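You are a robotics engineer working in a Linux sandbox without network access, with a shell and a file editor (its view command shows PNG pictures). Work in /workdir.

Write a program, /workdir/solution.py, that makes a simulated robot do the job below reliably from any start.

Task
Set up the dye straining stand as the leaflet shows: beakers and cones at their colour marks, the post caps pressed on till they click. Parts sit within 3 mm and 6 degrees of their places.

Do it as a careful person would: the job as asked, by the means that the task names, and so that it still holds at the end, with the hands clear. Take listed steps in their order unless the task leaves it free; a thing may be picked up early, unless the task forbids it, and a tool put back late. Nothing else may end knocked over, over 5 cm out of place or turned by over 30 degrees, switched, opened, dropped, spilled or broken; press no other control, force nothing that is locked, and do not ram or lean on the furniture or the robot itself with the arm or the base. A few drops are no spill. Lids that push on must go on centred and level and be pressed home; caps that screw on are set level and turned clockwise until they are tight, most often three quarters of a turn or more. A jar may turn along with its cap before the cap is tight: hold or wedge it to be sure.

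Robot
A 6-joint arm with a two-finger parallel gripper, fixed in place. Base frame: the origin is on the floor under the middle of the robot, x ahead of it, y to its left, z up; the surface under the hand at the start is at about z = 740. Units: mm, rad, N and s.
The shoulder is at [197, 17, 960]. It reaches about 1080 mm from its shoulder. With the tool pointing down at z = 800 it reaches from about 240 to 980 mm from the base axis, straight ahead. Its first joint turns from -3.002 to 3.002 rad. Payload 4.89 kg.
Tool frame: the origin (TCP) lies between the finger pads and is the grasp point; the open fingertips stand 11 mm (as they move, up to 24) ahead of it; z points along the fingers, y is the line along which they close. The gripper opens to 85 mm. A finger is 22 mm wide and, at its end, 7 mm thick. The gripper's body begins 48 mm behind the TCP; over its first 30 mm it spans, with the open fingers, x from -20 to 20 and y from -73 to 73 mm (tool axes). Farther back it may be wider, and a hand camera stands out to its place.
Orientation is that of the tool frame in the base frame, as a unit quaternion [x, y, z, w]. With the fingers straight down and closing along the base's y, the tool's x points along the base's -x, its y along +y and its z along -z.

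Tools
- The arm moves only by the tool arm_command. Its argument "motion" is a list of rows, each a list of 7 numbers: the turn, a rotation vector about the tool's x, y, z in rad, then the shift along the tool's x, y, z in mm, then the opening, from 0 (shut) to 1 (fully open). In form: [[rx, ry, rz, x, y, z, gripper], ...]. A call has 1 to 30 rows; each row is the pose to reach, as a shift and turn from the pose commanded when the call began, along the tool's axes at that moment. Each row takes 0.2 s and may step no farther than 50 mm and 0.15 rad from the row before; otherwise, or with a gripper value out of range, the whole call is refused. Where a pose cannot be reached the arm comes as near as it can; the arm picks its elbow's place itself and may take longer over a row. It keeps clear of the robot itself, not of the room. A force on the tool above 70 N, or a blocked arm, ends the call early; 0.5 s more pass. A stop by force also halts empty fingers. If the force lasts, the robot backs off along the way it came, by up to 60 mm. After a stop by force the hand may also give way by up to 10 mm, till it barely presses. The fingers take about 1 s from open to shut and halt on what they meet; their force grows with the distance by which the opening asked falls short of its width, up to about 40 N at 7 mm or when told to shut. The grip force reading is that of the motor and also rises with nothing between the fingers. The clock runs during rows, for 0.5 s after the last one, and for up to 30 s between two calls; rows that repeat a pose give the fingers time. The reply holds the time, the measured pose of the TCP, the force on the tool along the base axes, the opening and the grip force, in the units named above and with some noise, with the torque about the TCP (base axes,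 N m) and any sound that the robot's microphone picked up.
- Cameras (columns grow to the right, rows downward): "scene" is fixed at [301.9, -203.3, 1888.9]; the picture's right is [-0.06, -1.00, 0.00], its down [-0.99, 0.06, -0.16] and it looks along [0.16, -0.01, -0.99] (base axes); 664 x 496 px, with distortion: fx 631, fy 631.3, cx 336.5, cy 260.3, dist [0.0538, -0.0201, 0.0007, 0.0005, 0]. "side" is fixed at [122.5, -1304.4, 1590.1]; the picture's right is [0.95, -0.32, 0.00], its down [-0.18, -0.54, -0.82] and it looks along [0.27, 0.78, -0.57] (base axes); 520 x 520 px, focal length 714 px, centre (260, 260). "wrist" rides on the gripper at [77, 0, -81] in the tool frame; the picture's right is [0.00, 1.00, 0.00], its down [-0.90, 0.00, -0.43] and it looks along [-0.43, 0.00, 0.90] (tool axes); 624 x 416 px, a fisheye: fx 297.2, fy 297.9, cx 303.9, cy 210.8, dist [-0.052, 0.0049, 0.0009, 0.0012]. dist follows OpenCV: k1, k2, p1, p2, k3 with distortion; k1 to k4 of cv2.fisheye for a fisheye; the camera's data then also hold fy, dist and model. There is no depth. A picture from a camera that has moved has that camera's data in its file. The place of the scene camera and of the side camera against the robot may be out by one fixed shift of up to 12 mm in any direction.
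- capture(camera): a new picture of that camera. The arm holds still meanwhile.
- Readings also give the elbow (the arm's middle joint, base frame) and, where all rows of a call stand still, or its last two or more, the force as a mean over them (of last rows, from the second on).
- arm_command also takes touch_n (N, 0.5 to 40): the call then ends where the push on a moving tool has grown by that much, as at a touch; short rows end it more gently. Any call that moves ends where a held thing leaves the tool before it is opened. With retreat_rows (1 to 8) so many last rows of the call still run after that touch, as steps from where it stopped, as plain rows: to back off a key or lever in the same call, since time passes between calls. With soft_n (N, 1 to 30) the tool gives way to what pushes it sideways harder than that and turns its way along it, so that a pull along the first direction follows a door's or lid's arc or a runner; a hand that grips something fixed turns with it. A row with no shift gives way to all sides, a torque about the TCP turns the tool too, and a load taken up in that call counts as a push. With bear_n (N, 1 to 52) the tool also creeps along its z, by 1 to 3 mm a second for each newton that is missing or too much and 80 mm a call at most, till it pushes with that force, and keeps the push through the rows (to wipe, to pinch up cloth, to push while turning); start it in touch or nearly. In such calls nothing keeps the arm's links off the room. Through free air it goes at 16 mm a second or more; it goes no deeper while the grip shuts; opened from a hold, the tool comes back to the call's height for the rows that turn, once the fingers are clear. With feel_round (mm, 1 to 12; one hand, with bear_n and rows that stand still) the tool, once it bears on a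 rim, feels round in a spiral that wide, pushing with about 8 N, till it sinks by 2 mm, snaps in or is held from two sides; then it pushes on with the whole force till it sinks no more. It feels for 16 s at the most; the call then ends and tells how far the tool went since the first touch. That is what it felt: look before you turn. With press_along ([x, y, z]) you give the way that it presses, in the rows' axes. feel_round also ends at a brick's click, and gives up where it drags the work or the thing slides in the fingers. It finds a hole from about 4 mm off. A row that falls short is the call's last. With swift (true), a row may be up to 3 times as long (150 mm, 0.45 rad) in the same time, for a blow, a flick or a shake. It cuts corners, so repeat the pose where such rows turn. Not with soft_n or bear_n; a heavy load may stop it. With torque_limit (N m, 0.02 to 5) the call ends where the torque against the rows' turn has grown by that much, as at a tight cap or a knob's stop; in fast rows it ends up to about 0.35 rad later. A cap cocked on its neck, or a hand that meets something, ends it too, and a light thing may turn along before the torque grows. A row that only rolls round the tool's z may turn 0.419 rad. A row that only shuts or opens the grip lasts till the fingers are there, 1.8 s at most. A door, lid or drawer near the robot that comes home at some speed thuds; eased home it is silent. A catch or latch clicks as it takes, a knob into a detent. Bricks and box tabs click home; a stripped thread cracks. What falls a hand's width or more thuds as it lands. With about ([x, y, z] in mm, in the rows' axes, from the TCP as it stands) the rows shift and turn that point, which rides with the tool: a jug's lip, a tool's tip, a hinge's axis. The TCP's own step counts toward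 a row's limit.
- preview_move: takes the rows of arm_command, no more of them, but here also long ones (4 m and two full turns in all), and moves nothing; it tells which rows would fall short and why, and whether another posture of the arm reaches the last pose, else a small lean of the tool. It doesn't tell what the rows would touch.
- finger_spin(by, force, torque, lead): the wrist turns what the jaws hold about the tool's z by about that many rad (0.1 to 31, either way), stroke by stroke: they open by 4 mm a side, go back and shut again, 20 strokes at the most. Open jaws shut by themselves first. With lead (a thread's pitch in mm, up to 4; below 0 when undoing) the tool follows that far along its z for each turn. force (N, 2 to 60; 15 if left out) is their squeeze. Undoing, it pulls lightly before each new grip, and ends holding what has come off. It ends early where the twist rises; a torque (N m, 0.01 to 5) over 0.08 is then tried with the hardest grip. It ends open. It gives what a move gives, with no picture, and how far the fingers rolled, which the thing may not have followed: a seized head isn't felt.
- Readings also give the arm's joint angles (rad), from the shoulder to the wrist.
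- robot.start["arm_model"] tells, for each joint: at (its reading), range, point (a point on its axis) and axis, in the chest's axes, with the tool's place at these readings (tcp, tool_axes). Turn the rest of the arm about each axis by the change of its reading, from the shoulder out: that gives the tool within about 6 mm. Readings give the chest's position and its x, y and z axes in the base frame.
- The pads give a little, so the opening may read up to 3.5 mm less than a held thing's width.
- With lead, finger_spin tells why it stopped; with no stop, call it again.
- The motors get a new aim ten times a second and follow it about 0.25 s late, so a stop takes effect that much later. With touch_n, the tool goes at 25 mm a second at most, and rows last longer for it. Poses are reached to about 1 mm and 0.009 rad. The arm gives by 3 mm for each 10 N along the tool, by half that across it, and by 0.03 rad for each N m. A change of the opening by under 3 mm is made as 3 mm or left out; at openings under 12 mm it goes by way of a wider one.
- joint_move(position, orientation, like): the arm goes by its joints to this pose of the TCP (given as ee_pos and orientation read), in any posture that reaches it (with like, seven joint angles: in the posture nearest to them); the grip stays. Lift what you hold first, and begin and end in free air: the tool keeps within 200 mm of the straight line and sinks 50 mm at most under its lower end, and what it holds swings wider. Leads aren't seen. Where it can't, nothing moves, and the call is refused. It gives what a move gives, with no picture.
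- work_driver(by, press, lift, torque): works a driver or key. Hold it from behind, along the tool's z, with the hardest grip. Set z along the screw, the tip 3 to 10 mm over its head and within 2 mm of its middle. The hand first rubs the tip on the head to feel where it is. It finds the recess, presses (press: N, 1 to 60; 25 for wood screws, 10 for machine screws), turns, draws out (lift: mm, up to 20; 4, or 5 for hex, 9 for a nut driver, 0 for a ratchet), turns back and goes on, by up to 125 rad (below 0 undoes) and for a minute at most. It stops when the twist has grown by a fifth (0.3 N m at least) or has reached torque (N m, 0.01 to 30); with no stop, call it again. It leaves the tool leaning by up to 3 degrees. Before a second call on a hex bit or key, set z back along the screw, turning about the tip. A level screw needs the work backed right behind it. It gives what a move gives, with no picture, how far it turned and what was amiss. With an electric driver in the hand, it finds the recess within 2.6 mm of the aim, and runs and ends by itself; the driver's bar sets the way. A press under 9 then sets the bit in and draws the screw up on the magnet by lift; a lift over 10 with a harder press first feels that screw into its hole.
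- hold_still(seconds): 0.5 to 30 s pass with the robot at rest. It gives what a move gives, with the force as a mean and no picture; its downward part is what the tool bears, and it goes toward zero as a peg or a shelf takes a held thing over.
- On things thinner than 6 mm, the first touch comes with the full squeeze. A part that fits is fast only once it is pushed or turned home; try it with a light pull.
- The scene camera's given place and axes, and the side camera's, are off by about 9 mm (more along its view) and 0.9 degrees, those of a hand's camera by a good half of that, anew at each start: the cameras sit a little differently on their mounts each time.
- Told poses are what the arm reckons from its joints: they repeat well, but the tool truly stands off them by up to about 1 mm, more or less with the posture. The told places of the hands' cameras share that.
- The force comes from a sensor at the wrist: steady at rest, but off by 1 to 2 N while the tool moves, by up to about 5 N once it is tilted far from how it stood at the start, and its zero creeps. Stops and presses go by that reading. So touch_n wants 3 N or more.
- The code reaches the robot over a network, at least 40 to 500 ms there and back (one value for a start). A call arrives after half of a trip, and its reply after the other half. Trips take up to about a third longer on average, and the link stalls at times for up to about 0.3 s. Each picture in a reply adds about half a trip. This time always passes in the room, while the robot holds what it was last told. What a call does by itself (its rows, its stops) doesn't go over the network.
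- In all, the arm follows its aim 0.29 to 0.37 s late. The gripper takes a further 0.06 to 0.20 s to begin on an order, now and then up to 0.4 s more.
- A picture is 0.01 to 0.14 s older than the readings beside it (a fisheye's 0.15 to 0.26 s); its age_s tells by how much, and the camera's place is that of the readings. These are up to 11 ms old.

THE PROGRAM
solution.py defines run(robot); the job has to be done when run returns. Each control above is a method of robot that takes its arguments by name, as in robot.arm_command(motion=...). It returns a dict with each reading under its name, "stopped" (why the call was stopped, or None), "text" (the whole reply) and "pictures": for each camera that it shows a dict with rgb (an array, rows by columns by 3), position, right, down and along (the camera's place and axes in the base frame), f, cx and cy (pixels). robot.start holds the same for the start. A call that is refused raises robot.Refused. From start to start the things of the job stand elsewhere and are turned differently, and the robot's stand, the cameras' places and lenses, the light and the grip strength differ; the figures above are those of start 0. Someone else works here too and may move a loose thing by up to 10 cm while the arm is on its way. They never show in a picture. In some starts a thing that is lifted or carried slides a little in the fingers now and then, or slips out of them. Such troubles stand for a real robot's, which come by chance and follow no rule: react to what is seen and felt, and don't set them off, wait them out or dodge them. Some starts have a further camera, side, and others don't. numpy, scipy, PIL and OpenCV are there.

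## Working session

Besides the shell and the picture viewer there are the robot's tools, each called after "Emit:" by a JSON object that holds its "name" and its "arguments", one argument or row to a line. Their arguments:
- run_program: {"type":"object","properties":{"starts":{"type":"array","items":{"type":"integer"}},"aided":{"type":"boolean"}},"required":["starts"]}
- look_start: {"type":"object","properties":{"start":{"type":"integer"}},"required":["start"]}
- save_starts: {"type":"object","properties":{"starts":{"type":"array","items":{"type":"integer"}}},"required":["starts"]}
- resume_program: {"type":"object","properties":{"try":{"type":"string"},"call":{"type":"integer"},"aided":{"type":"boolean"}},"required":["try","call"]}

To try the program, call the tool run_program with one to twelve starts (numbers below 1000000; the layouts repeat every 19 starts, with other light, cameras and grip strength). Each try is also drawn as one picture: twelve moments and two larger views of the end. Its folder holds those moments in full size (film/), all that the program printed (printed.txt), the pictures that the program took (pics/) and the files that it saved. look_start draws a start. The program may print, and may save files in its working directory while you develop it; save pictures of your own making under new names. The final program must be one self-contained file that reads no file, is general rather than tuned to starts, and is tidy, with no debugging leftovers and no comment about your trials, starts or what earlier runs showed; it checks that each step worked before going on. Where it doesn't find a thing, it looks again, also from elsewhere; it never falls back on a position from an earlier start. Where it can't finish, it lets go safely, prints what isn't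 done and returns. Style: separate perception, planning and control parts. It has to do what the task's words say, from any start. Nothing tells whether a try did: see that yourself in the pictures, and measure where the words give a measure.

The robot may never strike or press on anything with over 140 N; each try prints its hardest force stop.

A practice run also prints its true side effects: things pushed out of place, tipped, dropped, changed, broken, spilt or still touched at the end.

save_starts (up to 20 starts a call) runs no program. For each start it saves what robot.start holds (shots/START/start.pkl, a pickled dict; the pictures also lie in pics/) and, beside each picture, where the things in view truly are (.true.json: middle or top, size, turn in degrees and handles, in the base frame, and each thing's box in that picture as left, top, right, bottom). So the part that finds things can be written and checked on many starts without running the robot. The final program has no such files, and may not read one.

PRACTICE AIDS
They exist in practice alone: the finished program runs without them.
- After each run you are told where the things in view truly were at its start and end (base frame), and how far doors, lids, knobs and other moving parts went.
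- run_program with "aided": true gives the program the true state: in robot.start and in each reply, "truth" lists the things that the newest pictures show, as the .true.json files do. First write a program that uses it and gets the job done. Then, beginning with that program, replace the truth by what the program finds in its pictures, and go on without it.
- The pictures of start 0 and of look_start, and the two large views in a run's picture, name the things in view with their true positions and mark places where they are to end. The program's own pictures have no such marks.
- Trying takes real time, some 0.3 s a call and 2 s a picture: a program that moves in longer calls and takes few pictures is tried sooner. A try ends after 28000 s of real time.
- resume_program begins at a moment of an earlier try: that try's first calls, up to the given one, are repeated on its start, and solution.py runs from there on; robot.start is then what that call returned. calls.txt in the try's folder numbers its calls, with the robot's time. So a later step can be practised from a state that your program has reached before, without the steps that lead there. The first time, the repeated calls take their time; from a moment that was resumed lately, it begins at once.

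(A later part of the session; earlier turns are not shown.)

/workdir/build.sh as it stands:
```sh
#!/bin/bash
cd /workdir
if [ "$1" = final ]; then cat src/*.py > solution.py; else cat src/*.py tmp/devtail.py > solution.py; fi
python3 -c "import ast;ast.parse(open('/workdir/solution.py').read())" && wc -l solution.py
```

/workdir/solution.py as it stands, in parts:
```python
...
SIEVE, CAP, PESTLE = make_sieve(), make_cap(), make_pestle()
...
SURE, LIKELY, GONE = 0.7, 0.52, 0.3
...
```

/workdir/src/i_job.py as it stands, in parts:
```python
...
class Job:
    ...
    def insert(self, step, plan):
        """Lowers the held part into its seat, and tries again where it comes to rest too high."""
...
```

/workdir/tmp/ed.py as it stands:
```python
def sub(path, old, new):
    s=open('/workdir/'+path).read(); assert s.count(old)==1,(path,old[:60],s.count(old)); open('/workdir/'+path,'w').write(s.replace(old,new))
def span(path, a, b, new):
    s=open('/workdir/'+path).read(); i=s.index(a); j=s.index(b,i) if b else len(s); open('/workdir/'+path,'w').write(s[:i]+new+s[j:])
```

```bash
cd /workdir && cat src/i_job.py tmp/devtail.py
```

```text
# ======================================================================================
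# Control: the job
# ======================================================================================

TABLE_HEIGHT = 740.0    # as the robot's description gives it, roughly
TRIES = 4


class Setback(Exception):
    """A step went wrong in a way that a fresh try may mend."""


class Job:
    """Works through the leaflet, looking before and after each step."""

    def __init__(self, robot):
        self.arm, self.kinematics = Arm(robot), Kinematics(robot.start)
        self.scene = self.planner = None
        self.stages = leaflet(COLOURS)
        self.held = None        # the part in the fingers, in the tool's frame
        self.origin = None      # the plan by which it was taken
        self.shunned = []       # tool poses at which a grip has failed

    @property
    def steps(self):
        return [step for stage in self.stages for step in stage]

    # Moving and looking

    def carried(self, tool):
        return [self.held.at(tool @ self.held.pose)] if self.held else []

    def gripping(self):
        hold = HOLDS[self.held.shape]
        return -(5.8 if hold.soft else 3.5) < self.arm.opening - hold.width < 2.5

    def move(self, *targets, **options):
        """Moves the arm, and notices if the held part is lost on the way."""
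        arrived = self.arm.move(*targets, **options)
        if self.held and not self.gripping():
            fallen, self.held = self.carried(self.arm.measured)[0], None
            self.scene.add(fallen)
            raise Setback(f"the {fallen.shape.name} slipped out of the fingers")
        return arrived

    def way_to(self, target):
        if np.less(apart(self.arm.aim, target), (15, 12)).all():
            return [target]
        return self.planner.route(self.arm.aim, self.arm.joints[self.kinematics.live], target, self.held)

    def allowed(self, first, last):
        return self.arm.could_follow(self.way_to(first) + [last])

    def travel(self, target):
        return self.move(*self.way_to(target))

    def look_from(self, place, height, yaw=0.0, pitch=5.0):
        """A view from above a place, or from as near to there as the arm reaches."""
        inward = unit((self.scene.base.middle - place) * (1, 1, 0))
        for k in range(8):
            target = pointing_down(*(place + 30 * k * inward)[:2], self.scene.level + height, yaw, pitch)
            if self.kinematics.solve(target) is not None:
                self.travel(target)
                break
        return self.arm.look()

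    # Taking stock

    def find_stand(self):
        """Finds the base, and learns from several views of it how the camera sits on the hand."""
        arm, level = self.arm, TABLE_HEIGHT + MAT_HEIGHT
        height = level + 320
        arm.grip = FULL_OPENING
        arm.move(shift(z=max(height - arm.aim[2, 3], 0)) @ arm.aim)
        for bearing, reach in product((-33, 0, -60, 30), (530, 680, 400)):
            arm.move(pointing_down(*apply(turn(Z, bearing), reach * X)[:2], height))
            views = [arm.look()]
            base = find_base(views[0], level)
            if base:
                break
        else:
            raise Setback("the stand's base was not found")
        self.scene = Scene(base)
        self.planner = Planner(self.kinematics, self.scene, self.allowed)
        for yaw, pitch in ((0, -18), (0, 25), (80, 0), (-90, 0)):
            target = pointing_down(*base.middle[:2], self.scene.level + 190, yaw, pitch)
            if self.kinematics.solve(target) is not None:
                self.travel(target)
                views.append(arm.look())
        arm.mount, base = calibrate(base, views)
        colours = read_marks(base, views)
        self.stages = leaflet(colours)
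        base = Body(make_base([CUES[colour] for colour in colours]), base.pose)
        arm.mount, base = calibrate(base, views)
        self.scene = self.planner.scene = Scene(base)
        return views[0]

    def survey(self, overview):
        """Looks along the table till every part has been seen."""
        scene = self.scene
        for forward, sideways, yaw in ((-45, (-390, -195, 0, 195, 390), 0), (60, (480, 290, 90, -90, -290, -480), -25),
                                       (-130, (-480, -290, -90, 90, 290, 480), 25)):
            views = [self.look_from(scene.base.middle + (forward, y, 0), 260, yaw) for y in sideways]
            if scene.mat is None and overview:
                scene.find_mat([overview] + views)
            if not scene.add_parts(self.steps, views):
                return

    def seek(self, name):
        """Looks for a loose part from several sides, then all over the table."""
        body, views = self.scene.bodies[name], []
        self.arm.grip = FULL_OPENING
        for offset, yaw in (((0, 0, 0), 0), ((0, 90, 0), -50), ((0, -90, 0), 50), ((90, 0, 0), 0), ((-110, 0, 0), 0)):
            views.append(self.look_from(body.middle + offset, 240, yaw))
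            if len(views) > 1 and self.scene.locate(name, views[-3:]):
                return
        del self.scene.bodies[name]
        self.survey(None)

    # Picking up

    def choose(self, step):
        """A loose part for the step and a plan for it: straight to its seat if that can be."""
        scene = self.scene
        if not scene.loose(step.shape):
            self.survey(None)
        names = sorted(scene.loose(step.shape), key=lambda name: (angle(scene.bodies[name].axis, Z) > 30, np.linalg.norm(
            scene.bodies[name].middle - scene.base.middle)))
        goals = spun_poses(Body(step.shape, scene.seat(step)))
        for name in names:
            if plan := self.planner.transfer(name, goals, HOLDS[step.shape].steepest, self.shunned):
                return name, plan, True
        for name in names:
            if plan := self.planner.regrip(name, self.shunned):
                return name, plan, False
        if names:
            self.seek(names[0])
        raise Setback(f"no {step.shape.name} was found that the hand can take")

    def approach(self, name, plan):
        """Stops above the part and measures it. Tells whether the plan still holds."""
        scene, body = self.scene, self.scene.bodies[name]
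        self.arm.grip = FULL_OPENING
        if not self.travel(backed_off(plan.start @ plan.grip, body)):
            self.shunned.append(plan.start @ plan.grip)
            raise Setback(f"the arm did not get to the {body.shape.name}")
        view = self.arm.look()
        scene.review(view)
        if not scene.locate(name, [view]):
            self.seek(name)
            return False
        body = scene.bodies[name]
        start = like_pose(body, plan.start)
        distance, turning = apart(start, plan.start)
        plan.start, hand = start, Hand(plan.opening, HOLDS[body.shape].width)
        cost = self.planner.cost(start @ plan.grip, body, hand, scene.others(name))
        return distance < 12 and turning < 8 and cost < DEAREST

    def grasp(self, name, plan):
        arm, body = self.arm, self.scene.bodies[name]
        tool = plan.start @ plan.grip
        back = backed_off(tool, body)
        arm.grip = plan.opening
        arm.move(*[back] * 4)
        if arm.move(tool, step=5, touch_n=4) or apart(arm.aim, tool)[0] < 2.5:
            sunk = apply(inverse(tool), arm.measured[:3, 3])[2]
            arm.set_grip(HOLDS[body.shape].width - 8)
            self.held, self.origin = body.at(shift(z=-sunk) @ inverse(plan.grip)), plan
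            if self.gripping():
                del self.scene.bodies[name]
                self.watch_held(fresh=True)
                return
            self.held = None
            arm.set_grip(plan.opening)
        self.shunned.append(tool)
        arm.move(back, step=15)
        raise Setback(f"the fingers did not close on the {body.shape.name}")

    # Setting down

    def watch_held(self, fresh=False):
        """A view in which the held part has been measured anew."""
        view, hold = self.arm.look(), HOLDS[self.held.shape]
        squash = min(self.arm.opening / hold.width, 1) if hold.soft else 1
        sighting = fit_held(self.carried(view.tool)[0], view, self.scene.others(), squash, fresh)
        if sighting.support > 0.4:
            self.held = self.held.at(inverse(view.tool) @ sighting.body.pose)
        return view

    def holding_at(self, at, rise=0.0):
        """The tool's pose that puts the held part at a pose, or that far above it."""
        return shift(z=rise) @ at @ inverse(self.held.pose)

    def let_go(self, opening):
        """Opens the fingers and backs away. Returns the name of the part, which is loose again."""
        arm, body = self.arm, self.carried(self.arm.measured)[0]
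        self.held = None
        arm.set_grip(opening)
        arm.move(backed_off(arm.aim, body), step=14)
        return self.scene.add(body)

    def set_down(self, goal, opening):
        """Sets the held part on the mat, softly."""
        self.move(shift(z=40) @ self.arm.aim, step=14)
        self.travel(self.holding_at(goal, 35))
        self.watch_held()
        self.move(self.holding_at(goal, 8), step=10)
        self.move(self.holding_at(goal, -4), step=1, touch_n=3)
        return self.let_go(opening)

    def line_up(self, step, goal, views):
        """Brings the held part just above its seat, going by pictures of both. Returns the seat."""
        scene = self.scene
        for _ in range(4):
            views[1:] = [self.watch_held()]
            held = self.carried(views[-1].tool)
            scene.fit_stand(views, held)
            for name in step.holders:
                if name in scene.seated:
                    scene.fit_seated(name, views, held)
            goal = like_pose(Body(step.shape, scene.seat(step)), goal)
            hover = self.holding_at(goal, step.entry + 7)
            distance, turning = apart(self.arm.aim, hover)
            if not self.move(hover, step=15):
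                raise Setback(f"the {step.name} could not be brought over its place")
            if distance < 1.5 and turning < 0.6:
                break
        return goal

    def insert(self, step, plan):
        """Lowers the held part into its seat, and tries again where it comes to rest too high."""
        arm, goal = self.arm, plan.goal
        self.move(shift(z=60) @ arm.aim, step=15)
        aside = shift(y=60 * step.shape.flat)
        if not self.travel(self.holding_at(goal, step.entry + 45) @ aside):
            raise Setback(f"the {step.name} could not be carried to the stand")
        views = [self.watch_held()]
        self.scene.review(views[0], self.carried(views[0].tool))
        self.scene.fit_stand(views, self.carried(views[0].tool))
        goal = like_pose(Body(step.shape, self.scene.seat(step)), goal)
        self.move(self.holding_at(goal, step.entry + 45), self.holding_at(goal, step.entry + 7), step=20)
        for miss in (0 * X, 0 * X, X, -X, Y, -Y):
            goal = self.line_up(step, goal, views)
            aim = goal @ pose(1.2 * miss)
            self.move(self.holding_at(aim, step.entry + 3), step=4)
            self.move(self.holding_at(aim, -3), step=1.5, touch_n=5)
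            if self.settled(step, goal):
                return
            self.move(self.holding_at(goal, step.entry + 7), step=5)
        raise Setback(f"the {step.name} would not go into its place")

    def height_over(self, goal):
        return misfit(self.carried(self.arm.measured)[0], goal)[1]

    def settled(self, step, goal):
        """Whether the held part is down in its seat; a cap is pressed home for that."""
        if step.shape is CAP:
            return self.height_over(goal) < 10 and self.press_cap()
        if 2 < self.height_over(goal) < step.entry - 1:
            self.arm.bear(9, 6, soft_n=2)
            self.watch_held()
        return self.height_over(goal) < 3

    def press_cap(self):
        """Presses the cap on, harder if need be. Tells whether it clicked."""
        arm, start = self.arm, self.arm.aim
        for force in (32, 44):
            arm.heard = ""
            arm.bear(force, 8)
            clicked = "snap" in arm.heard or "click" in arm.heard
            arm.move(shift(z=arm.aim[2, 3] - start[2, 3]) @ start, step=1)
            if clicked:
                return True
        return False

    def verify(self, step, name):
        """Checks by sight that the part is in its seat. A cap that has clicked is fast, and must not be pulled at."""
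        arm, scene, views = self.arm, self.scene, []
        arm.set_grip(FULL_OPENING)
        above = arm.aim
        for rise, aside in ((0, 0), (20, 35), (20, -35)):
            if views:
                arm.move(shift(z=rise) @ above @ shift(y=aside))
            views.append(arm.look())
            scene.fit_stand(views)
            if scene.sits(name, step, views) or step.shape is CAP:
                scene.count_in(name, step, views)
                return
        raise Setback(f"the {step.name} does not sit in its place")

    # The whole job

    def attempt(self, step):
        for _ in range(8):
            name, plan, final = self.choose(step)
            if self.approach(name, plan):
                self.grasp(name, plan)
                if final:
                    self.insert(step, plan)
                    self.verify(step, self.let_go(plan.opening))
                    return
                self.set_down(plan.goal, plan.opening)
        raise Setback(f"the {step.name} could not be taken the right way up")

    def put_back(self):
        """Frees the hand of a part that could not be seated."""
        while self.held:
            try:
                self.set_down(self.origin.start, self.origin.opening)
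            except Setback as setback:
                print(f"Setback: {setback}.")

    def undone(self, steps):
        return [step for step in steps if self.scene is None or step.name not in self.scene.seated]

    def build(self):
        """Goes through the stages in their order. Tells whether all of them got done."""
        for stage in self.stages:
            for step in stage * TRIES:
                if self.undone([step]):
                    try:
                        self.attempt(step)
                    except Setback as setback:
                        print(f"Setback: {setback}.")
                        self.put_back()
            if self.undone(stage):
                return False
        return True

    def inspect(self):
        """Looks the whole stand over and strikes off the parts that have left their seats."""
        scene = self.scene
        views = [self.look_from(apply(scene.base.pose, (x, 0, 0)), 270) for x in (-90, 90)]
        scene.fit_stand(views)
        for name in list(scene.seated):
            sighting = fit(scene.bodies[name], views, scene.others(name), (1, 1, 1), (0.5, 0.5, 1), (3, 2))
            if sighting.count > 40 and sighting.support < GONE and scene.bodies[name].shape is not CAP:
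                print(f"Setback: the {name} is no longer seen in its place.")
                del scene.bodies[name], scene.seated[name]

    def run(self):
        try:
            self.survey(self.find_stand())
            for _ in range(TRIES):
                if not self.undone(self.steps) or not self.build():
                    break
                self.inspect()
        except (Setback, self.arm.robot.Refused) as trouble:
            print(f"Gave up: {trouble}.")
            self.put_back()
        self.arm.move(shift(z=60) @ self.arm.aim)
        undone = ", ".join(step.name for step in self.undone(self.steps))
        print(f"Not done: {undone}." if undone else "The stand is set up.")


def run(robot):
    Job(robot).run()


# ---- development logging ----
import pickle, traceback, functools, os
np.set_printoptions(precision=2, suppress=True, linewidth=190)
class _D: views=[]; truth=None; calls=0; log=None; job=None; n=0; t0=time.time()
def dprint(*a):
    if _D.log is None: _D.log=open('dev.txt','w',buffering=1)
    print(*a,file=_D.log)
def _p(at): return '(%.1f %.1f %.1f | yaw %.1f tilt %.1f)'%(*at[:3,3],heading(at[:3,0]),angle(at[:3,2],Z))
def _wrap(cls,name,after=None,before=None):
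    f=getattr(cls,name)
    @functools.wraps(f)
    def g(*a,**k):
        b=before(*a,**k) if before else None
        r=f(*a,**k)
        if after: after(r,b,*a,**k)
        return r
    setattr(cls,name,g)
def _look(v,b,arm):
    j=_D.job; _D.n+=1; _D.views=_D.views[-1:]+[v]
    os.makedirs('v',exist_ok=True)
    d=dict(truth=_D.truth,rgb=cv2.imencode('.png',v.rgb)[1],tool=v.tool,mount=v.mount,opening=v.opening,focal=v.focal,centre=v.centre,bend=v.bend,
           bodies={n:(x.shape.name,x.pose) for n,x in j.scene.bodies.items()} if j.scene else {},held=(j.held.shape.name,j.held.pose) if j.held else None,mat=j.scene.mat.pose if j.scene and j.scene.mat else None)
    pickle.dump(d,open('v/%03d.pkl'%_D.n,'wb'))
    dprint('   look',_D.n,'t=%.0f'%arm.reading['time'],'aim-view',(b[:3,3]-v.tool[:3,3]),'%.2f'%apart(b,v.tool)[1])
_wrap(Arm,'look',_look,lambda arm:arm.aim.copy())
def _send(r,b,arm,poses,**o):
    txt=[l for l in arm.reading['text'].split('\n') if l.split(':')[0] not in ('time','ee_pos','orientation','force','moment','opening','grasp_force','joint angles','elbow',"joints allow a turn about the tool's z of",'chest position','chest axes')]
    txt=[l for l in txt if not l.startswith('mean force')]
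    if o or not r or txt:
        dprint('   send',len(poses),{k:v for k,v in o.items() if k!='press_along'},'ok' if r else 'NOT','short',poses[-1][:3,3]-arm.measured[:3,3],'F',arm.force,'op',arm.opening,' '.join(txt).replace('the force on the tool changed by as much as was asked; the commanded pose now lies on the row\'s line, as far along as the tool got','TOUCH')[:260])
_wrap(Arm,'send',_send)
def _step(j,s):
    dprint('STEP',s.name,'t=%.0f real=%.0f call=%d'%(j.arm.reading['time'],time.time()-_D.t0,_D.calls))
    pickle.dump(dict(bodies={n:(x.shape.name,x.pose) for n,x in j.scene.bodies.items()},seated=list(j.scene.seated),mat=j.scene.mat.pose,level=j.scene.level,mount=j.arm.mount,aim=j.arm.aim,bias=j.arm.bias,grip=j.arm.grip,reading={k:v for k,v in j.arm.reading.items() if k!='truth'},model=_D.model),open('state%d.pkl'%_D.calls,'wb'))
_wrap(Job,'attempt',before=_step)
def _insp(r,b,j):
    for n in j.scene.seated:
        s=fit(j.scene.bodies[n],_D.views[-2:],j.scene.others(n),(1,1,1),(.5,.5,1),(3,2)); dprint('  inspect',n,'%.2f'%s.support,s.count)
_wrap(Job,'inspect',_insp)
class _Robot:
    def __init__(s,r): s.r=r; s.start=dict(r.start); s.Refused=r.Refused
    def __getattr__(s,n):
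        def f(**k):
            _D.calls+=1; r=getattr(s.r,n)(**k)
            if n=='capture' and r.get('truth'):
                t=r['truth']; _D.truth=t['things'] if isinstance(t,dict) else t
            return r
        return f
def _resume(j,d):
    S={s.name:s for s in [RACK,make_base([CUES[c] for c in COLOURS]),POST,PLATE,BRIDGE,SIEVE,CAP,PESTLE,*BEAKERS.values(),*CONES.values()]}
    B={n:Body(S[s],p) for n,(s,p) in d['bodies'].items()}
    j.scene=sc=Scene(B['base']); sc.bodies=B; sc.mat=Body(MAT,d['mat']); sc.level=d['level']; sc.table=sc.level-MAT_HEIGHT
    sc.seated={s.name:s for st in j.stages for s in st if s.name in d['seated']}
    j.planner=Planner(j.kinematics,sc,j.allowed)
    for k in ('mount','aim','bias','grip','reading'): setattr(j.arm,k,d[k])
    sv=j.survey; j.find_stand=lambda:'resumed'; j.survey=lambda o=None:None if isinstance(o,str) else sv(o)
_wrap(Job,'choose',lambda r,b,j,s:dprint('  plan',r[0],'final' if r[2] else 'REGRIP',_p(r[1].start),'lean %.0f/%.0f yaw %.0f/%.0f open %.0f'%(lean(r[1].start@r[1].grip),lean(r[1].goal@r[1].grip),heading(-(r[1].start@r[1].grip)[:3,0]),heading(-(r[1].goal@r[1].grip)[:3,0]),r[1].opening)))
_wrap(Scene,'locate',lambda r,b,s,n,v,*a:dprint('  locate',n,r,_p(s.bodies[n].pose),'moved',s.bodies[n].middle-b,'sup %.2f'%fit(s.bodies[n],v,s.others(n),(.01,)*3,(.01,)*3,(2,)).support),lambda s,n,v,*a:s.bodies[n].middle)
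def _rev(r,b,s,*a):
    for n,x in b.items():
        if x is not s.bodies[n]: dprint('  REVIEW moved',n,s.bodies[n].middle-x.middle)
_wrap(Scene,'review',_rev,lambda s,*a:dict(s.bodies))
_wrap(Scene,'add_parts',lambda r,b,s,*a:dprint('  parts missing',[x.name for x in r],'mat',s.mat is not None,[(n,round(angle(x.axis,Z))) for n,x in s.bodies.items() if angle(x.axis,Z)>1]))
_wrap(Scene,'fit_stand',lambda r,b,s,*a:dprint('    stand',r,s.base.pose[:3,3]-b[:3,3],'%.2f'%apart(b,s.base.pose)[1]),lambda s,*a:s.base.pose)
_wrap(Scene,'fit_seated',lambda r,b,s,n,*a:dprint('    seated',n,s.bodies[n].pose[:3,3]-b[:3,3],'rel',apply(inverse(s.base.pose@s.seated[n].seat),s.bodies[n].pose[:3,3])),lambda s,n,*a:s.bodies[n].pose)
_wrap(Job,'grasp',lambda r,b,j,*a:dprint('  grasped op',j.arm.opening,'of',HOLDS[j.held.shape].width,'gf',j.arm.reading['grasp_force']))
_fit_held=fit_held
def fit_held(held,view,others,*a):
    r=_fit_held(held,view,others,*a); R=view.tool[:3,:3]
    dprint('    held sup %.2f n %d'%(r.support,r.count),'d',R.T@(r.body.middle-held.middle),'rot',np.degrees(R.T@rotation_vector(r.body.pose@inverse(held.pose))),'FRESH' if a[1] else '')
    if _D.truth:
        t=min(_D.truth,key=lambda t:np.linalg.norm(t['centre']-r.body.middle))
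        dprint('    TRUE',t['name'],'in tool',apply(inverse(view.tool),t['centre']),'err',R.T@(r.body.middle-t['centre']),'tilt',t['tilt'],'est %.1f'%angle(r.body.axis,Z))
    return r
_misfit=misfit
def misfit(body,seat):
    r=_misfit(body,seat); dprint('    misfit',np.array(r)); return r
_run=run
def run(robot):
    init=Job.__init__
    robot=_Robot(robot); state=None
    if robot.start.get('time',0)>1 or 'arm_model' not in robot.start or 'time' not in robot.start:
        state=pickle.load(open(open('/workdir/resume.txt').read().strip(),'rb')); robot.start.update(state['model']); robot.start.update(state['reading'])
    _D.model={k:robot.start[k] for k in ('arm_model','chest position','chest axes')}
    def patched(self,robot):
        init(self,robot); _D.job=self
        if state: _resume(self,state)
    Job.__init__=patched
    ex=Setback.__init__
    def sb(self,*a): dprint('SETBACK',*a); ex(self,*a)
    Setback.__init__=sb
    try: _run(robot)
    except Exception: dprint(traceback.format_exc()); raise
    finally: dprint('TRUTH',[(t['name'],t['foot_top_z']) for t in _D.truth or []]); dprint('END real=%.0f'%(time.time()-_D.t0),time.strftime('%X',time.gmtime(_D.t0)))
```

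```bash
cd /workdir && python3 - <<'E'
import sys; sys.path.insert(0,'tmp')
from ed import *
sub('src/i_job.py',"sighting.support < GONE and scene.bodies[name].shape is not CAP","sighting.support < 0.2 and scene.bodies[name].shape is not CAP")
E
./build.sh && python3 -c "
import solution" && python3 -m pyflakes solution.py 2>&1 | head; nproc; ls runs | tail -15
```

```text
1924 solution.py
python3.13: No module named pyflakes
2
010_start12
010_start14
010_start8
011_start10
011_start11
011_start13
011_start16
011_start2
011_start3
011_start4
011_start5
011_start6
011_start7
011_start8
011_start9
```

Emit:
{"name": "run_program", "arguments": {
  "starts": [15,17,18,19,20,22,26,27,28,30,31,33],
  "aided": true
}}

```text
start 15: the program ran to its end; ended at 894 s after 453 calls; force stops 0; side effects: none; picture: runs/012_start15/film.png
truly, at the start (base frame, mm): stand base middle [430.0, -190.0, 765.0], turned -90.0 degrees; well plate middle [283.0, 151.0, 755.0], turned -99.0 degrees; bridge middle [295.0, -190.0, 755.0], turned -90.0 degrees; square post middle [500.0, 190.0, 816.0], turned -90.0 degrees; square post middle [500.0, 110.0, 816.0], turned -90.0 degrees; yellow beaker middle [424.0, 114.0, 778.0], turned -100.0 degrees; yellow filter cone middle [495.0, -569.0, 789.0], turned -90.0 degrees; mesh sieve middle [415.0, -413.0, 759.0], turned 1.0 degrees; pink beaker middle [431.0, 24.0, 778.0], turned 128.0 degrees; pink filter cone middle [495.0, -421.0, 789.0], turned -90.0 degrees; mesh sieve middle [385.0, -488.0, 759.0], turned -90.0 degrees; teal beaker middle [412.0, 220.0, 778.0], turned -143.0 degrees; teal filter cone middle [495.0, -495.0, 789.0], turned -90.0 degrees; mesh sieve middle [391.0, -586.0, 759.0],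 turned 104.0 degrees; pestle middle [523.0, -136.0, 795.0], turned 148.0 degrees; post cap middle [251.0, -426.0, 758.0], turned -78.0 degrees
truly, at the end (base frame, mm): stand base middle [430.0, -190.0, 765.0], turned -90.0 degrees; well plate middle [448.0, -191.0, 777.0], turned -90.0 degrees; bridge middle [448.0, -190.0, 872.0], turned -90.0 degrees; square post middle [448.0, -318.0, 822.0], turned -180.0 degrees; square post middle [448.0, -62.0, 822.0], turned -89.0 degrees; yellow beaker middle [448.0, -116.0, 800.0], turned -160.0 degrees; yellow filter cone middle [449.0, -116.0, 860.0], turned -75.0 degrees; mesh sieve middle [449.0, -116.0, 895.0], turned -30.0 degrees; pink beaker middle [448.0, -190.0, 800.0], turned 113.0 degrees; pink filter cone middle [449.0, -190.0, 860.0], turned -74.0 degrees; mesh sieve middle [449.0, -190.0, 895.0], turned -75.0 degrees; teal beaker middle [448.0, -264.0, 800.0], turned 148.0 degrees; teal filter cone middle [449.0, -264.0, 860.0], turned -76.0 degrees; mesh sieve middle [449.0, -264.0, 895.0], turned 104.0 degrees; pestle middle [394.0, -308.0, 801.0], turned 150.0 degrees; post cap middle [448.0, -62.0, 887.0], turned 14.0 degrees
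Setback: the well plate would not go into its place.
Setback: the cap slipped out of the fingers.
Setback: no pestle was found that the hand can take.
The stand is set up.

start 17: the program ran to its end; ended at 704 s after 335 calls; force stops 0; side effects: none; picture: runs/012_start17/film.png
truly, at the start (base frame, mm): stand base middle [530.0, -290.0, 765.0], turned -90.0 degrees; well plate middle [395.0, 15.0, 755.0], turned -90.0 degrees; bridge middle [395.0, -290.0, 755.0], turned -90.0 degrees; square post middle [600.0, 90.0, 816.0], turned -90.0 degrees; square post middle [600.0, 10.0, 816.0], turned -90.0 degrees; yellow beaker middle [471.0, 1.0, 778.0], turned 32.0 degrees; yellow filter cone middle [595.0, -669.0, 789.0], turned -90.0 degrees; mesh sieve middle [485.0, -502.0, 759.0], turned -90.0 degrees; pink beaker middle [495.0, -69.0, 778.0], turned -90.0 degrees; pink filter cone middle [595.0, -521.0, 789.0], turned -90.0 degrees; mesh sieve middle [464.0, -615.0, 759.0], turned 2.0 degrees; teal beaker middle [542.0, 80.0, 778.0], turned -21.0 degrees; teal filter cone middle [595.0, -595.0, 789.0], turned -90.0 degrees; mesh sieve middle [451.0, -707.0, 759.0], turned 167.0 degrees; pestle middle [577.0, -55.0, 795.0], turned 85.0 degrees; post cap middle [374.0, -487.0, 758.0], turned 2.0 degrees
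truly, at the end (base frame, mm): stand base middle [530.0, -290.0, 765.0], turned -90.0 degrees; well plate middle [548.0, -290.0, 777.0], turned -90.0 degrees; bridge middle [548.0, -290.0, 872.0], turned -90.0 degrees; square post middle [548.0, -418.0, 822.0], turned -180.0 degrees; square post middle [548.0, -162.0, 822.0], turned -90.0 degrees; yellow beaker middle [548.0, -216.0, 800.0], turned -12.0 degrees; yellow filter cone middle [549.0, -216.0, 860.0], turned -75.0 degrees; mesh sieve middle [549.0, -216.0, 895.0], turned -75.0 degrees; pink beaker middle [548.0, -291.0, 800.0], turned -105.0 degrees; pink filter cone middle [549.0, -290.0, 860.0], turned -75.0 degrees; mesh sieve middle [549.0, -290.0, 895.0], turned 17.0 degrees; teal beaker middle [548.0, -364.0, 800.0], turned -81.0 degrees; teal filter cone middle [549.0, -364.0, 860.0], turned -75.0 degrees; mesh sieve middle [548.0, -364.0, 895.0], turned -163.0 degrees; pestle middle [495.0, -408.0, 801.0], turned 100.0 degrees; post cap middle [548.0, -162.0, 887.0], turned 76.0 degrees
Setback: the bridge slipped out of the fingers.
The stand is set up.

start 18: the program ran to its end; ended at 595 s after 328 calls; force stops 0; side effects: none; picture: runs/012_start18/film.png
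truly, at the start (base frame, mm): stand base middle [580.0, -190.0, 765.0], turned -90.0 degrees; well plate middle [431.0, 173.0, 755.0], turned -118.0 degrees; bridge middle [445.0, -190.0, 755.0], turned -90.0 degrees; square post middle [650.0, 190.0, 816.0], turned -90.0 degrees; square post middle [650.0, 110.0, 816.0], turned -90.0 degrees; yellow beaker middle [558.0, 106.0, 778.0], turned -89.0 degrees; yellow filter cone middle [645.0, -569.0, 789.0], turned -90.0 degrees; mesh sieve middle [455.0, -386.0, 759.0], turned -122.0 degrees; pink beaker middle [545.0, 31.0, 778.0], turned -90.0 degrees; pink filter cone middle [645.0, -421.0, 789.0], turned -90.0 degrees; mesh sieve middle [560.0, -457.0, 759.0], turned -55.0 degrees; teal beaker middle [589.0, 239.0, 778.0], turned -122.0 degrees; teal filter cone middle [645.0, -495.0, 789.0], turned -90.0 degrees; mesh sieve middle [551.0, -569.0, 759.0], turned -117.0 degrees; pestle middle [635.0, 60.0, 795.0], turned -47.0 degrees; post cap middle [424.0, -476.0, 758.0], turned -62.0 degrees
truly, at the end (base frame, mm): stand base middle [580.0, -190.0, 765.0], turned -90.0 degrees; well plate middle [598.0, -190.0, 777.0], turned 89.0 degrees; bridge middle [598.0, -190.0, 872.0], turned -90.0 degrees; square post middle [598.0, -318.0, 822.0], turned -90.0 degrees; square post middle [598.0, -62.0, 822.0], turned -91.0 degrees; yellow beaker middle [599.0, -116.0, 800.0], turned -179.0 degrees; yellow filter cone middle [598.0, -116.0, 860.0], turned -76.0 degrees; mesh sieve middle [598.0, -115.0, 895.0], turned -92.0 degrees; pink beaker middle [599.0, -190.0, 800.0], turned -105.0 degrees; pink filter cone middle [599.0, -190.0, 860.0], turned -90.0 degrees; mesh sieve middle [598.0, -191.0, 895.0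], turned -85.0 degrees; teal beaker middle [598.0, -264.0, 800.0], turned 163.0 degrees; teal filter cone middle [599.0, -264.0, 860.0], turned -90.0 degrees; mesh sieve middle [598.0, -263.0, 895.0], turned -131.0 degrees; pestle middle [544.0, -308.0, 801.0], turned -47.0 degrees; post cap middle [598.0, -62.0, 887.0], turned -48.0 degrees
The stand is set up.

start 19: the program ran to its end; ended at 670 s after 335 calls; force stops 0; side effects: none; picture: runs/012_start19/film.png
truly, at the start (base frame, mm): stand base middle [483.0, -240.0, 765.0], turned -90.0 degrees; well plate middle [316.0, 166.0, 755.0], turned -86.0 degrees; bridge middle [348.0, -240.0, 755.0], turned -90.0 degrees; square post middle [551.0, 141.0, 816.0], turned -90.0 degrees; square post middle [551.0, 61.0, 816.0], turned -90.0 degrees; yellow beaker middle [446.0, 63.0, 778.0], turned -90.0 degrees; yellow filter cone middle [549.0, -618.0, 789.0], turned -90.0 degrees; mesh sieve middle [458.0, -445.0, 759.0], turned 30.0 degrees; pink beaker middle [450.0, -54.0, 778.0], turned -90.0 degrees; pink filter cone middle [549.0, -470.0, 789.0], turned -90.0 degrees; mesh sieve middle [439.0, -538.0, 759.0], turned -90.0 degrees; teal beaker middle [426.0, 207.0, 774.0], turned 119.0 degrees; teal filter cone middle [549.0, -544.0, 789.0], turned -90.0 degrees; mesh sieve middle [361.0, -659.0, 759.0], turned 112.0 degrees; pestle middle [559.0, -40.0, 795.0], turned 25.0 degrees; post cap middle [323.0, -475.0, 758.0], turned -180.0 degrees
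truly, at the end (base frame, mm): stand base middle [483.0, -240.0, 765.0], turned -90.0 degrees; well plate middle [501.0, -240.0, 777.0], turned 90.0 degrees; bridge middle [501.0, -239.0, 872.0], turned -90.0 degrees; square post middle [501.0, -367.0, 822.0], turned -180.0 degrees; square post middle [500.0, -111.0, 822.0], turned -90.0 degrees; yellow beaker middle [502.0, -166.0, 800.0], turned -135.0 degrees; yellow filter cone middle [501.0, -166.0, 860.0], turned -75.0 degrees; mesh sieve middle [501.0, -166.0, 895.0], turned -15.0 degrees; pink beaker middle [501.0, -240.0, 800.0], turned -105.0 degrees; pink filter cone middle [500.0, -240.0, 860.0], turned -76.0 degrees; mesh sieve middle [500.0, -240.0, 895.0], turned -75.0 degrees; teal beaker middle [502.0, -315.0, 800.0], turned -30.0 degrees; teal filter cone middle [502.0, -314.0, 860.0], turned -78.0 degrees; mesh sieve middle [502.0, -314.0, 895.0], turned 143.0 degrees; pestle middle [447.0, -358.0, 801.0], turned 10.0 degrees; post cap middle [500.0, -111.0, 887.0], turned -150.0 degrees
The stand is set up.

start 20: the program ran to its end; ended at 710 s after 345 calls; force stops 0; side effects: none; picture: runs/012_start20/film.png
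truly, at the start (base frame, mm): stand base middle [430.0, -240.0, 765.0], turned -90.0 degrees; well plate middle [331.0, 59.0, 755.0], turned 101.0 degrees; bridge middle [274.0, -227.0, 755.0], turned 102.0 degrees; square post middle [500.0, 140.0, 816.0], turned -90.0 degrees; square post middle [500.0, 60.0, 816.0], turned -90.0 degrees; yellow beaker middle [447.0, 60.0, 778.0], turned 74.0 degrees; yellow filter cone middle [495.0, -619.0, 789.0], turned -90.0 degrees; mesh sieve middle [407.0, -457.0, 759.0], turned -45.0 degrees; pink beaker middle [422.0, -17.0, 778.0], turned -7.0 degrees; pink filter cone middle [495.0, -471.0, 789.0], turned -90.0 degrees; mesh sieve middle [409.0, -556.0, 759.0], turned -22.0 degrees; teal beaker middle [435.0, 181.0, 778.0], turned -74.0 degrees; teal filter cone middle [495.0, -545.0, 789.0], turned -90.0 degrees; mesh sieve middle [398.0, -658.0, 759.0], turned 31.0 degrees; pestle middle [483.0, -57.0, 795.0], turned -80.0 degrees; post cap middle [262.0, -528.0, 758.0], turned -90.0 degrees
truly, at the end (base frame, mm): stand base middle [430.0, -240.0, 765.0], turned -90.0 degrees; well plate middle [448.0, -240.0, 777.0], turned 90.0 degrees; bridge middle [448.0, -241.0, 872.0], turned 90.0 degrees; square post middle [448.0, -368.0, 822.0], turned -180.0 degrees; square post middle [448.0, -112.0, 822.0], turned -90.0 degrees; yellow beaker middle [448.0, -166.0, 800.0], turned 29.0 degrees; yellow filter cone middle [448.0, -167.0, 860.0], turned -76.0 degrees; mesh sieve middle [449.0, -167.0, 895.0], turned -106.0 degrees; pink beaker middle [449.0, -240.0, 800.0], turned -22.0 degrees; pink filter cone middle [449.0, -240.0, 860.0], turned -75.0 degrees; mesh sieve middle [449.0, -314.0, 895.0], turned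 -83.0 degrees; teal beaker middle [448.0, -314.0, 800.0], turned -134.0 degrees; teal filter cone middle [449.0, -315.0, 860.0], turned -90.0 degrees; mesh sieve middle [449.0, -240.0, 895.0], turned 13.0 degrees; pestle middle [394.0, -358.0, 801.0], turned 10.0 degrees; post cap middle [448.0, -112.0, 887.0], turned 0.0 degrees
Setback: the sieve slipped out of the fingers.
The stand is set up.

start 22: the program ran to its end; ended at 680 s after 355 calls; force stops 0; side effects: none; picture: runs/012_start22/film.png
truly, at the start (base frame, mm): stand base middle [430.0, -390.0, 765.0], turned -90.0 degrees; well plate middle [295.0, -85.0, 755.0], turned -90.0 degrees; bridge middle [277.0, -446.0, 755.0], turned -100.0 degrees; square post middle [500.0, -10.0, 816.0], turned -90.0 degrees; square post middle [500.0, -90.0, 816.0], turned -90.0 degrees; yellow beaker middle [395.0, -87.0, 778.0], turned -90.0 degrees; yellow filter cone middle [495.0, -769.0, 789.0], turned -90.0 degrees; mesh sieve middle [385.0, -602.0, 759.0], turned -90.0 degrees; pink beaker middle [480.0, -160.0, 778.0], turned -172.0 degrees; pink filter cone middle [495.0, -621.0, 789.0], turned -90.0 degrees; mesh sieve middle [407.0, -771.0, 759.0], turned 70.0 degrees; teal beaker middle [395.0, -5.0, 778.0], turned -90.0 degrees; teal filter cone middle [495.0, -695.0, 789.0], turned -90.0 degrees; mesh sieve middle [313.0, -777.0, 759.0], turned -100.0 degrees; pestle middle [524.0, -225.0, 795.0], turned -33.0 degrees; post cap middle [295.0, -630.0, 758.0], turned -90.0 degrees
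truly, at the end (base frame, mm): stand base middle [430.0, -390.0, 765.0], turned -90.0 degrees; well plate middle [448.0, -389.0, 777.0], turned 90.0 degrees; bridge middle [448.0, -390.0, 872.0], turned -90.0 degrees; square post middle [448.0, -518.0, 822.0], turned -180.0 degrees; square post middle [448.0, -262.0, 822.0], turned -180.0 degrees; yellow beaker middle [448.0, -316.0, 800.0], turned -105.0 degrees; yellow filter cone middle [449.0, -317.0, 860.0], turned -74.0 degrees; mesh sieve middle [449.0, -316.0, 895.0], turned -75.0 degrees; pink beaker middle [448.0, -390.0, 800.0], turned 176.0 degrees; pink filter cone middle [449.0, -390.0, 860.0], turned -90.0 degrees; mesh sieve middle [449.0, -390.0, 895.0], turned 24.0 degrees; teal beaker middle [448.0, -464.0, 800.0], turned -117.0 degrees; teal filter cone middle [449.0, -464.0, 860.0], turned -90.0 degrees; mesh sieve middle [449.0, -464.0, 895.0], turned -85.0 degrees; pestle middle [394.0, -507.0, 801.0], turned -33.0 degrees; post cap middle [448.0, -262.0, 887.0], turned -60.0 degrees
Setback: the teal beaker slipped out of the fingers.
The stand is set up.

start 26: the program ran to its end; ended at 640 s after 378 calls; force stops 0; side effects: none; picture: runs/012_start26/film.png
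truly, at the start (base frame, mm): stand base middle [532.0, -296.0, 765.0], turned -89.0 degrees; well plate middle [366.0, 53.0, 755.0], turned 80.0 degrees; bridge middle [387.0, -286.0, 755.0], turned 103.0 degrees; square post middle [598.0, 85.0, 816.0], turned -89.0 degrees; square post middle [599.0, 5.0, 816.0], turned -89.0 degrees; yellow beaker middle [524.0, 11.0, 778.0], turned -135.0 degrees; yellow filter cone middle [601.0, -674.0, 789.0], turned -89.0 degrees; mesh sieve middle [516.0, -516.0, 759.0], turned 87.0 degrees; pink beaker middle [511.0, -76.0, 778.0], turned 167.0 degrees; pink filter cone middle [600.0, -526.0, 789.0], turned -89.0 degrees; mesh sieve middle [424.0, -542.0, 759.0], turned -64.0 degrees; teal beaker middle [473.0, 89.0, 778.0], turned -3.0 degrees; teal filter cone middle [600.0, -600.0, 789.0], turned -89.0 degrees; mesh sieve middle [515.0, -708.0, 759.0], turned 71.0 degrees; pestle middle [576.0, -74.0, 795.0], turned -67.0 degrees; post cap middle [359.0, -580.0, 758.0], turned -91.0 degrees
truly, at the end (base frame, mm): stand base middle [532.0, -296.0, 765.0], turned -89.0 degrees; well plate middle [550.0, -296.0, 777.0], turned 91.0 degrees; bridge middle [550.0, -295.0, 872.0], turned 91.0 degrees; square post middle [552.0, -424.0, 822.0], turned -180.0 degrees; square post middle [549.0, -167.0, 822.0], turned -89.0 degrees; yellow beaker middle [551.0, -223.0, 800.0], turned 180.0 degrees; yellow filter cone middle [550.0, -222.0, 860.0], turned -78.0 degrees; mesh sieve middle [550.0, -222.0, 895.0], turned 34.0 degrees; pink beaker middle [551.0, -296.0, 800.0], turned 152.0 degrees; pink filter cone middle [551.0, -296.0, 860.0], turned -74.0 degrees; mesh sieve middle [550.0, -296.0, 895.0], turned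 -34.0 degrees; teal beaker middle [551.0, -371.0, 800.0], turned -63.0 degrees; teal filter cone middle [552.0, -370.0, 860.0], turned -75.0 degrees; mesh sieve middle [552.0, -370.0, 895.0], turned 40.0 degrees; pestle middle [498.0, -415.0, 801.0], turned -37.0 degrees; post cap middle [549.0, -167.0, 887.0], turned 120.0 degrees
Setback: the cap slipped out of the fingers.
The stand is set up.

start 27: the program ran to its end; ended at 645 s after 356 calls; force stops 0; side effects: none; picture: runs/012_start27/film.png
truly, at the start (base frame, mm): stand base middle [532.0, -377.0, 765.0], turned 100.0 degrees; well plate middle [377.0, -16.0, 755.0], turned -93.0 degrees; bridge middle [391.0, -390.0, 755.0], turned -90.0 degrees; square post middle [593.0, -9.0, 816.0], turned -90.0 degrees; square post middle [594.0, -89.0, 816.0], turned -90.0 degrees; yellow beaker middle [489.0, -87.0, 778.0], turned -90.0 degrees; yellow filter cone middle [594.0, -768.0, 789.0], turned -90.0 degrees; mesh sieve middle [483.0, -602.0, 759.0], turned -90.0 degrees; pink beaker middle [517.0, -156.0, 778.0], turned -118.0 degrees; pink filter cone middle [593.0, -620.0, 789.0], turned -90.0 degrees; mesh sieve middle [484.0, -688.0, 759.0], turned -90.0 degrees; teal beaker middle [473.0, -22.0, 778.0], turned 1.0 degrees; teal filter cone middle [594.0, -694.0, 789.0], turned -90.0 degrees; mesh sieve middle [518.0, -766.0, 759.0], turned -97.0 degrees; pestle middle [606.0, -129.0, 795.0], turned -154.0 degrees; post cap middle [308.0, -574.0, 749.0], turned 169.0 degrees
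truly, at the end (base frame, mm): stand base middle [532.0, -377.0, 765.0], turned 100.0 degrees; well plate middle [515.0, -380.0, 777.0], turned 100.0 degrees; bridge middle [515.0, -381.0, 872.0], turned -80.0 degrees; square post middle [493.0, -254.0, 822.0], turned -170.0 degrees; square post middle [536.0, -507.0, 822.0], turned -81.0 degrees; yellow beaker middle [527.0, -453.0, 800.0], turned -119.0 degrees; yellow filter cone middle [528.0, -455.0, 860.0], turned -90.0 degrees; mesh sieve middle [528.0, -454.0, 895.0], turned -89.0 degrees; pink beaker middle [514.0, -381.0, 800.0], turned -147.0 degrees; pink filter cone middle [515.0, -381.0, 860.0], turned -90.0 degrees; mesh sieve middle [515.0, -381.0, 895.0], turned -90.0 degrees; teal beaker middle [502.0, -307.0, 800.0], turned -44.0 degrees; teal filter cone middle [502.0, -309.0, 860.0], turned -75.0 degrees; mesh sieve middle [503.0, -309.0, 895.0], turned -142.0 degrees; pestle middle [548.0, -255.0, 801.0], turned -109.0 degrees; post cap middle [493.0, -254.0, 887.0], turned 133.0 degrees
The stand is set up.

start 28: the program ran to its end; ended at 749 s after 363 calls; force stops 0; side effects: none; picture: runs/012_start28/film.png
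truly, at the start (base frame, mm): stand base middle [480.0, -190.0, 765.0], turned -90.0 degrees; well plate middle [335.0, 80.0, 755.0], turned -87.0 degrees; bridge middle [345.0, -190.0, 755.0], turned -90.0 degrees; square post middle [550.0, 190.0, 816.0], turned -90.0 degrees; square post middle [550.0, 110.0, 816.0], turned -90.0 degrees; yellow beaker middle [496.0, 131.0, 778.0], turned -176.0 degrees; yellow filter cone middle [545.0, -569.0, 789.0], turned -90.0 degrees; mesh sieve middle [399.0, -389.0, 759.0], turned -166.0 degrees; pink beaker middle [460.0, 14.0, 778.0], turned -87.0 degrees; pink filter cone middle [545.0, -421.0, 789.0], turned -90.0 degrees; mesh sieve middle [435.0, -488.0, 759.0], turned -90.0 degrees; teal beaker middle [473.0, 214.0, 778.0], turned -149.0 degrees; teal filter cone middle [545.0, -495.0, 789.0], turned -90.0 degrees; mesh sieve middle [395.0, -574.0, 759.0], turned 166.0 degrees; pestle middle [449.0, 77.0, 795.0], turned 178.0 degrees; post cap middle [255.0, -438.0, 749.0], turned -148.0 degrees
truly, at the end (base frame, mm): stand base middle [480.0, -190.0, 765.0], turned -90.0 degrees; well plate middle [498.0, -190.0, 777.0], turned -90.0 degrees; bridge middle [498.0, -190.0, 872.0], turned -90.0 degrees; square post middle [498.0, -318.0, 822.0], turned -180.0 degrees; square post middle [498.0, -62.0, 822.0], turned -90.0 degrees; yellow beaker middle [499.0, -117.0, 800.0], turned 125.0 degrees; yellow filter cone middle [498.0, -117.0, 860.0], turned -75.0 degrees; mesh sieve middle [498.0, -117.0, 895.0], turned -136.0 degrees; pink beaker middle [498.0, -190.0, 800.0], turned -102.0 degrees; pink filter cone middle [498.0, -191.0, 860.0], turned -76.0 degrees; mesh sieve middle [498.0, -190.0, 895.0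], turned -75.0 degrees; teal beaker middle [498.0, -265.0, 800.0], turned 135.0 degrees; teal filter cone middle [499.0, -264.0, 860.0], turned -76.0 degrees; mesh sieve middle [499.0, -264.0, 895.0], turned -164.0 degrees; pestle middle [444.0, -308.0, 801.0], turned -167.0 degrees; post cap middle [498.0, -318.0, 887.0], turned 177.0 degrees
The stand is set up.

start 30: the program ran to its end; ended at 789 s after 373 calls; force stops 0; side effects: none; picture: runs/012_start30/film.png
truly, at the start (base frame, mm): stand base middle [480.0, -290.0, 765.0], turned -90.0 degrees; well plate middle [345.0, 15.0, 755.0], turned -90.0 degrees; bridge middle [345.0, -290.0, 755.0], turned -90.0 degrees; square post middle [550.0, 90.0, 816.0], turned -90.0 degrees; square post middle [550.0, 10.0, 816.0], turned -90.0 degrees; yellow beaker middle [445.0, 13.0, 778.0], turned -90.0 degrees; yellow filter cone middle [545.0, -669.0, 789.0], turned -90.0 degrees; mesh sieve middle [415.0, -510.0, 759.0], turned 3.0 degrees; pink beaker middle [460.0, -69.0, 778.0], turned -159.0 degrees; pink filter cone middle [545.0, -521.0, 789.0], turned -90.0 degrees; mesh sieve middle [456.0, -652.0, 759.0], turned -69.0 degrees; teal beaker middle [423.0, 92.0, 778.0], turned -99.0 degrees; teal filter cone middle [545.0, -595.0, 789.0], turned -90.0 degrees; mesh sieve middle [347.0, -699.0, 759.0], turned 30.0 degrees; pestle middle [540.0, -93.0, 795.0], turned 90.0 degrees; post cap middle [259.0, -483.0, 749.0], turned -30.0 degrees
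truly, at the end (base frame, mm): stand base middle [480.0, -290.0, 765.0], turned -90.0 degrees; well plate middle [498.0, -290.0, 777.0], turned -90.0 degrees; bridge middle [498.0, -291.0, 872.0], turned -90.0 degrees; square post middle [498.0, -418.0, 822.0], turned -180.0 degrees; square post middle [498.0, -162.0, 822.0], turned -90.0 degrees; yellow beaker middle [498.0, -217.0, 800.0], turned -135.0 degrees; yellow filter cone middle [498.0, -217.0, 860.0], turned -76.0 degrees; mesh sieve middle [499.0, -216.0, 895.0], turned 33.0 degrees; pink beaker middle [498.0, -290.0, 800.0], turned -173.0 degrees; pink filter cone middle [499.0, -291.0, 860.0], turned -76.0 degrees; mesh sieve middle [499.0, -291.0, 895.0], turned -100.0 degrees; teal beaker middle [498.0, -364.0, 800.0], turned -160.0 degrees; teal filter cone middle [499.0, -364.0, 860.0], turned -90.0 degrees; mesh sieve middle [499.0, -364.0, 895.0], turned 45.0 degrees; pestle middle [444.0, -408.0, 801.0], turned 150.0 degrees; post cap middle [498.0, -418.0, 887.0], turned 120.0 degrees
The stand is set up.

start 31: the program ran to its end; ended at 713 s after 362 calls; force stops 0; side effects: none; picture: runs/012_start31/film.png
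truly, at the start (base frame, mm): stand base middle [580.0, -390.0, 765.0], turned -90.0 degrees; well plate middle [461.0, -5.0, 755.0], turned -86.0 degrees; bridge middle [445.0, -390.0, 755.0], turned -90.0 degrees; square post middle [650.0, -10.0, 816.0], turned -90.0 degrees; square post middle [650.0, -90.0, 816.0], turned -90.0 degrees; yellow beaker middle [577.0, -44.0, 778.0], turned 32.0 degrees; yellow filter cone middle [645.0, -769.0, 789.0], turned -90.0 degrees; mesh sieve middle [561.0, -606.0, 759.0], turned 74.0 degrees; pink beaker middle [589.0, -127.0, 778.0], turned -40.0 degrees; pink filter cone middle [645.0, -621.0, 789.0], turned -90.0 degrees; mesh sieve middle [535.0, -688.0, 759.0], turned -90.0 degrees; teal beaker middle [566.0, 58.0, 774.0], turned 141.0 degrees; teal filter cone middle [645.0, -695.0, 789.0], turned -90.0 degrees; mesh sieve middle [491.0, -800.0, 759.0], turned -88.0 degrees; pestle middle [624.0, -195.0, 795.0], turned -133.0 degrees; post cap middle [420.0, -609.0, 758.0], turned -174.0 degrees
truly, at the end (base frame, mm): stand base middle [580.0, -390.0, 765.0], turned -90.0 degrees; well plate middle [598.0, -390.0, 777.0], turned -90.0 degrees; bridge middle [598.0, -391.0, 872.0], turned -90.0 degrees; square post middle [598.0, -518.0, 822.0], turned 180.0 degrees; square post middle [598.0, -262.0, 822.0], turned -90.0 degrees; yellow beaker middle [598.0, -316.0, 800.0], turned -13.0 degrees; yellow filter cone middle [599.0, -317.0, 860.0], turned -76.0 degrees; mesh sieve middle [599.0, -316.0, 895.0], turned 13.0 degrees; pink beaker middle [599.0, -390.0, 800.0], turned -56.0 degrees; pink filter cone middle [599.0, -390.0, 860.0], turned -76.0 degrees; mesh sieve middle [599.0, -390.0, 895.0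], turned -78.0 degrees; teal beaker middle [598.0, -464.0, 800.0], turned -8.0 degrees; teal filter cone middle [599.0, -465.0, 860.0], turned -76.0 degrees; mesh sieve middle [598.0, -465.0, 895.0], turned -82.0 degrees; pestle middle [545.0, -508.0, 801.0], turned -58.0 degrees; post cap middle [598.0, -518.0, 887.0], turned 172.0 degrees
Setback: the bridge slipped out of the fingers.
Setback: the cap slipped out of the fingers.
Setback: the sieve slipped out of the fingers.
Setback: the fingers did not close on the sieve.
The stand is set up.

start 33: the program ran to its end; ended at 457 s after 148 calls; force stops 0; side effects: none; picture: runs/012_start33/film.png
truly, at the start (base frame, mm): stand base middle [421.0, -242.0, 765.0], turned -89.0 degrees; well plate middle [244.0, 83.0, 755.0], turned 79.0 degrees; bridge middle [286.0, -246.0, 755.0], turned -89.0 degrees; square post middle [481.0, 139.0, 816.0], turned -89.0 degrees; square post middle [483.0, 59.0, 816.0], turned -89.0 degrees; yellow beaker middle [378.0, 60.0, 778.0], turned -89.0 degrees; yellow filter cone middle [495.0, -620.0, 789.0], turned -89.0 degrees; mesh sieve middle [376.0, -469.0, 759.0], turned -1.0 degrees; pink beaker middle [395.0, -45.0, 778.0], turned 46.0 degrees; pink filter cone middle [492.0, -472.0, 789.0], turned -89.0 degrees; mesh sieve middle [362.0, -549.0, 759.0], turned -169.0 degrees; teal beaker middle [354.0, 144.0, 778.0], turned 12.0 degrees; teal filter cone middle [493.0, -546.0, 789.0], turned -89.0 degrees; mesh sieve middle [336.0, -641.0, 759.0], turned 54.0 degrees; pestle middle [485.0, -26.0, 795.0], turned -89.0 degrees; post cap middle [268.0, -479.0, 758.0], turned 118.0 degrees
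truly, at the end (base frame, mm): stand base middle [421.0, -242.0, 765.0], turned -89.0 degrees; well plate middle [439.0, -242.0, 777.0], turned 92.0 degrees; bridge middle [286.0, -246.0, 755.0], turned -89.0 degrees; square post middle [482.0, 118.0, 816.0], turned 90.0 degrees; square post middle [436.0, -114.0, 822.0], turned -89.0 degrees; yellow beaker middle [378.0, 60.0, 778.0], turned -89.0 degrees; yellow filter cone middle [495.0, -620.0, 789.0], turned -89.0 degrees; mesh sieve middle [376.0, -469.0, 759.0], turned -1.0 degrees; pink beaker middle [395.0, -45.0, 778.0], turned 46.0 degrees; pink filter cone middle [492.0, -472.0, 789.0], turned -89.0 degrees; mesh sieve middle [361.0, -549.0, 759.0], turned -169.0 degrees; teal beaker middle [354.0, 144.0, 778.0], turned 12.0 degrees; teal filter cone middle [493.0, -546.0, 789.0], turned -89.0 degrees; mesh sieve middle [336.0, -641.0, 759.0], turned 54.0 degrees; pestle middle [485.0, -26.0, 795.0], turned -89.0 degrees; post cap middle [268.0, -479.0, 758.0], turned 118.0 degrees
Setback: the second post does not sit in its place.
Setback: no post was found that the hand can take.
Setback: no post was found that the hand can take.
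Setback: no post was found that the hand can take.
Not done: second post, yellow beaker, pink beaker, teal beaker, bridge, first cap, second cap, yellow cone, pink cone, teal cone, sieve for the yellow cone, sieve for the pink cone, sieve for the teal cone, pestle.
```

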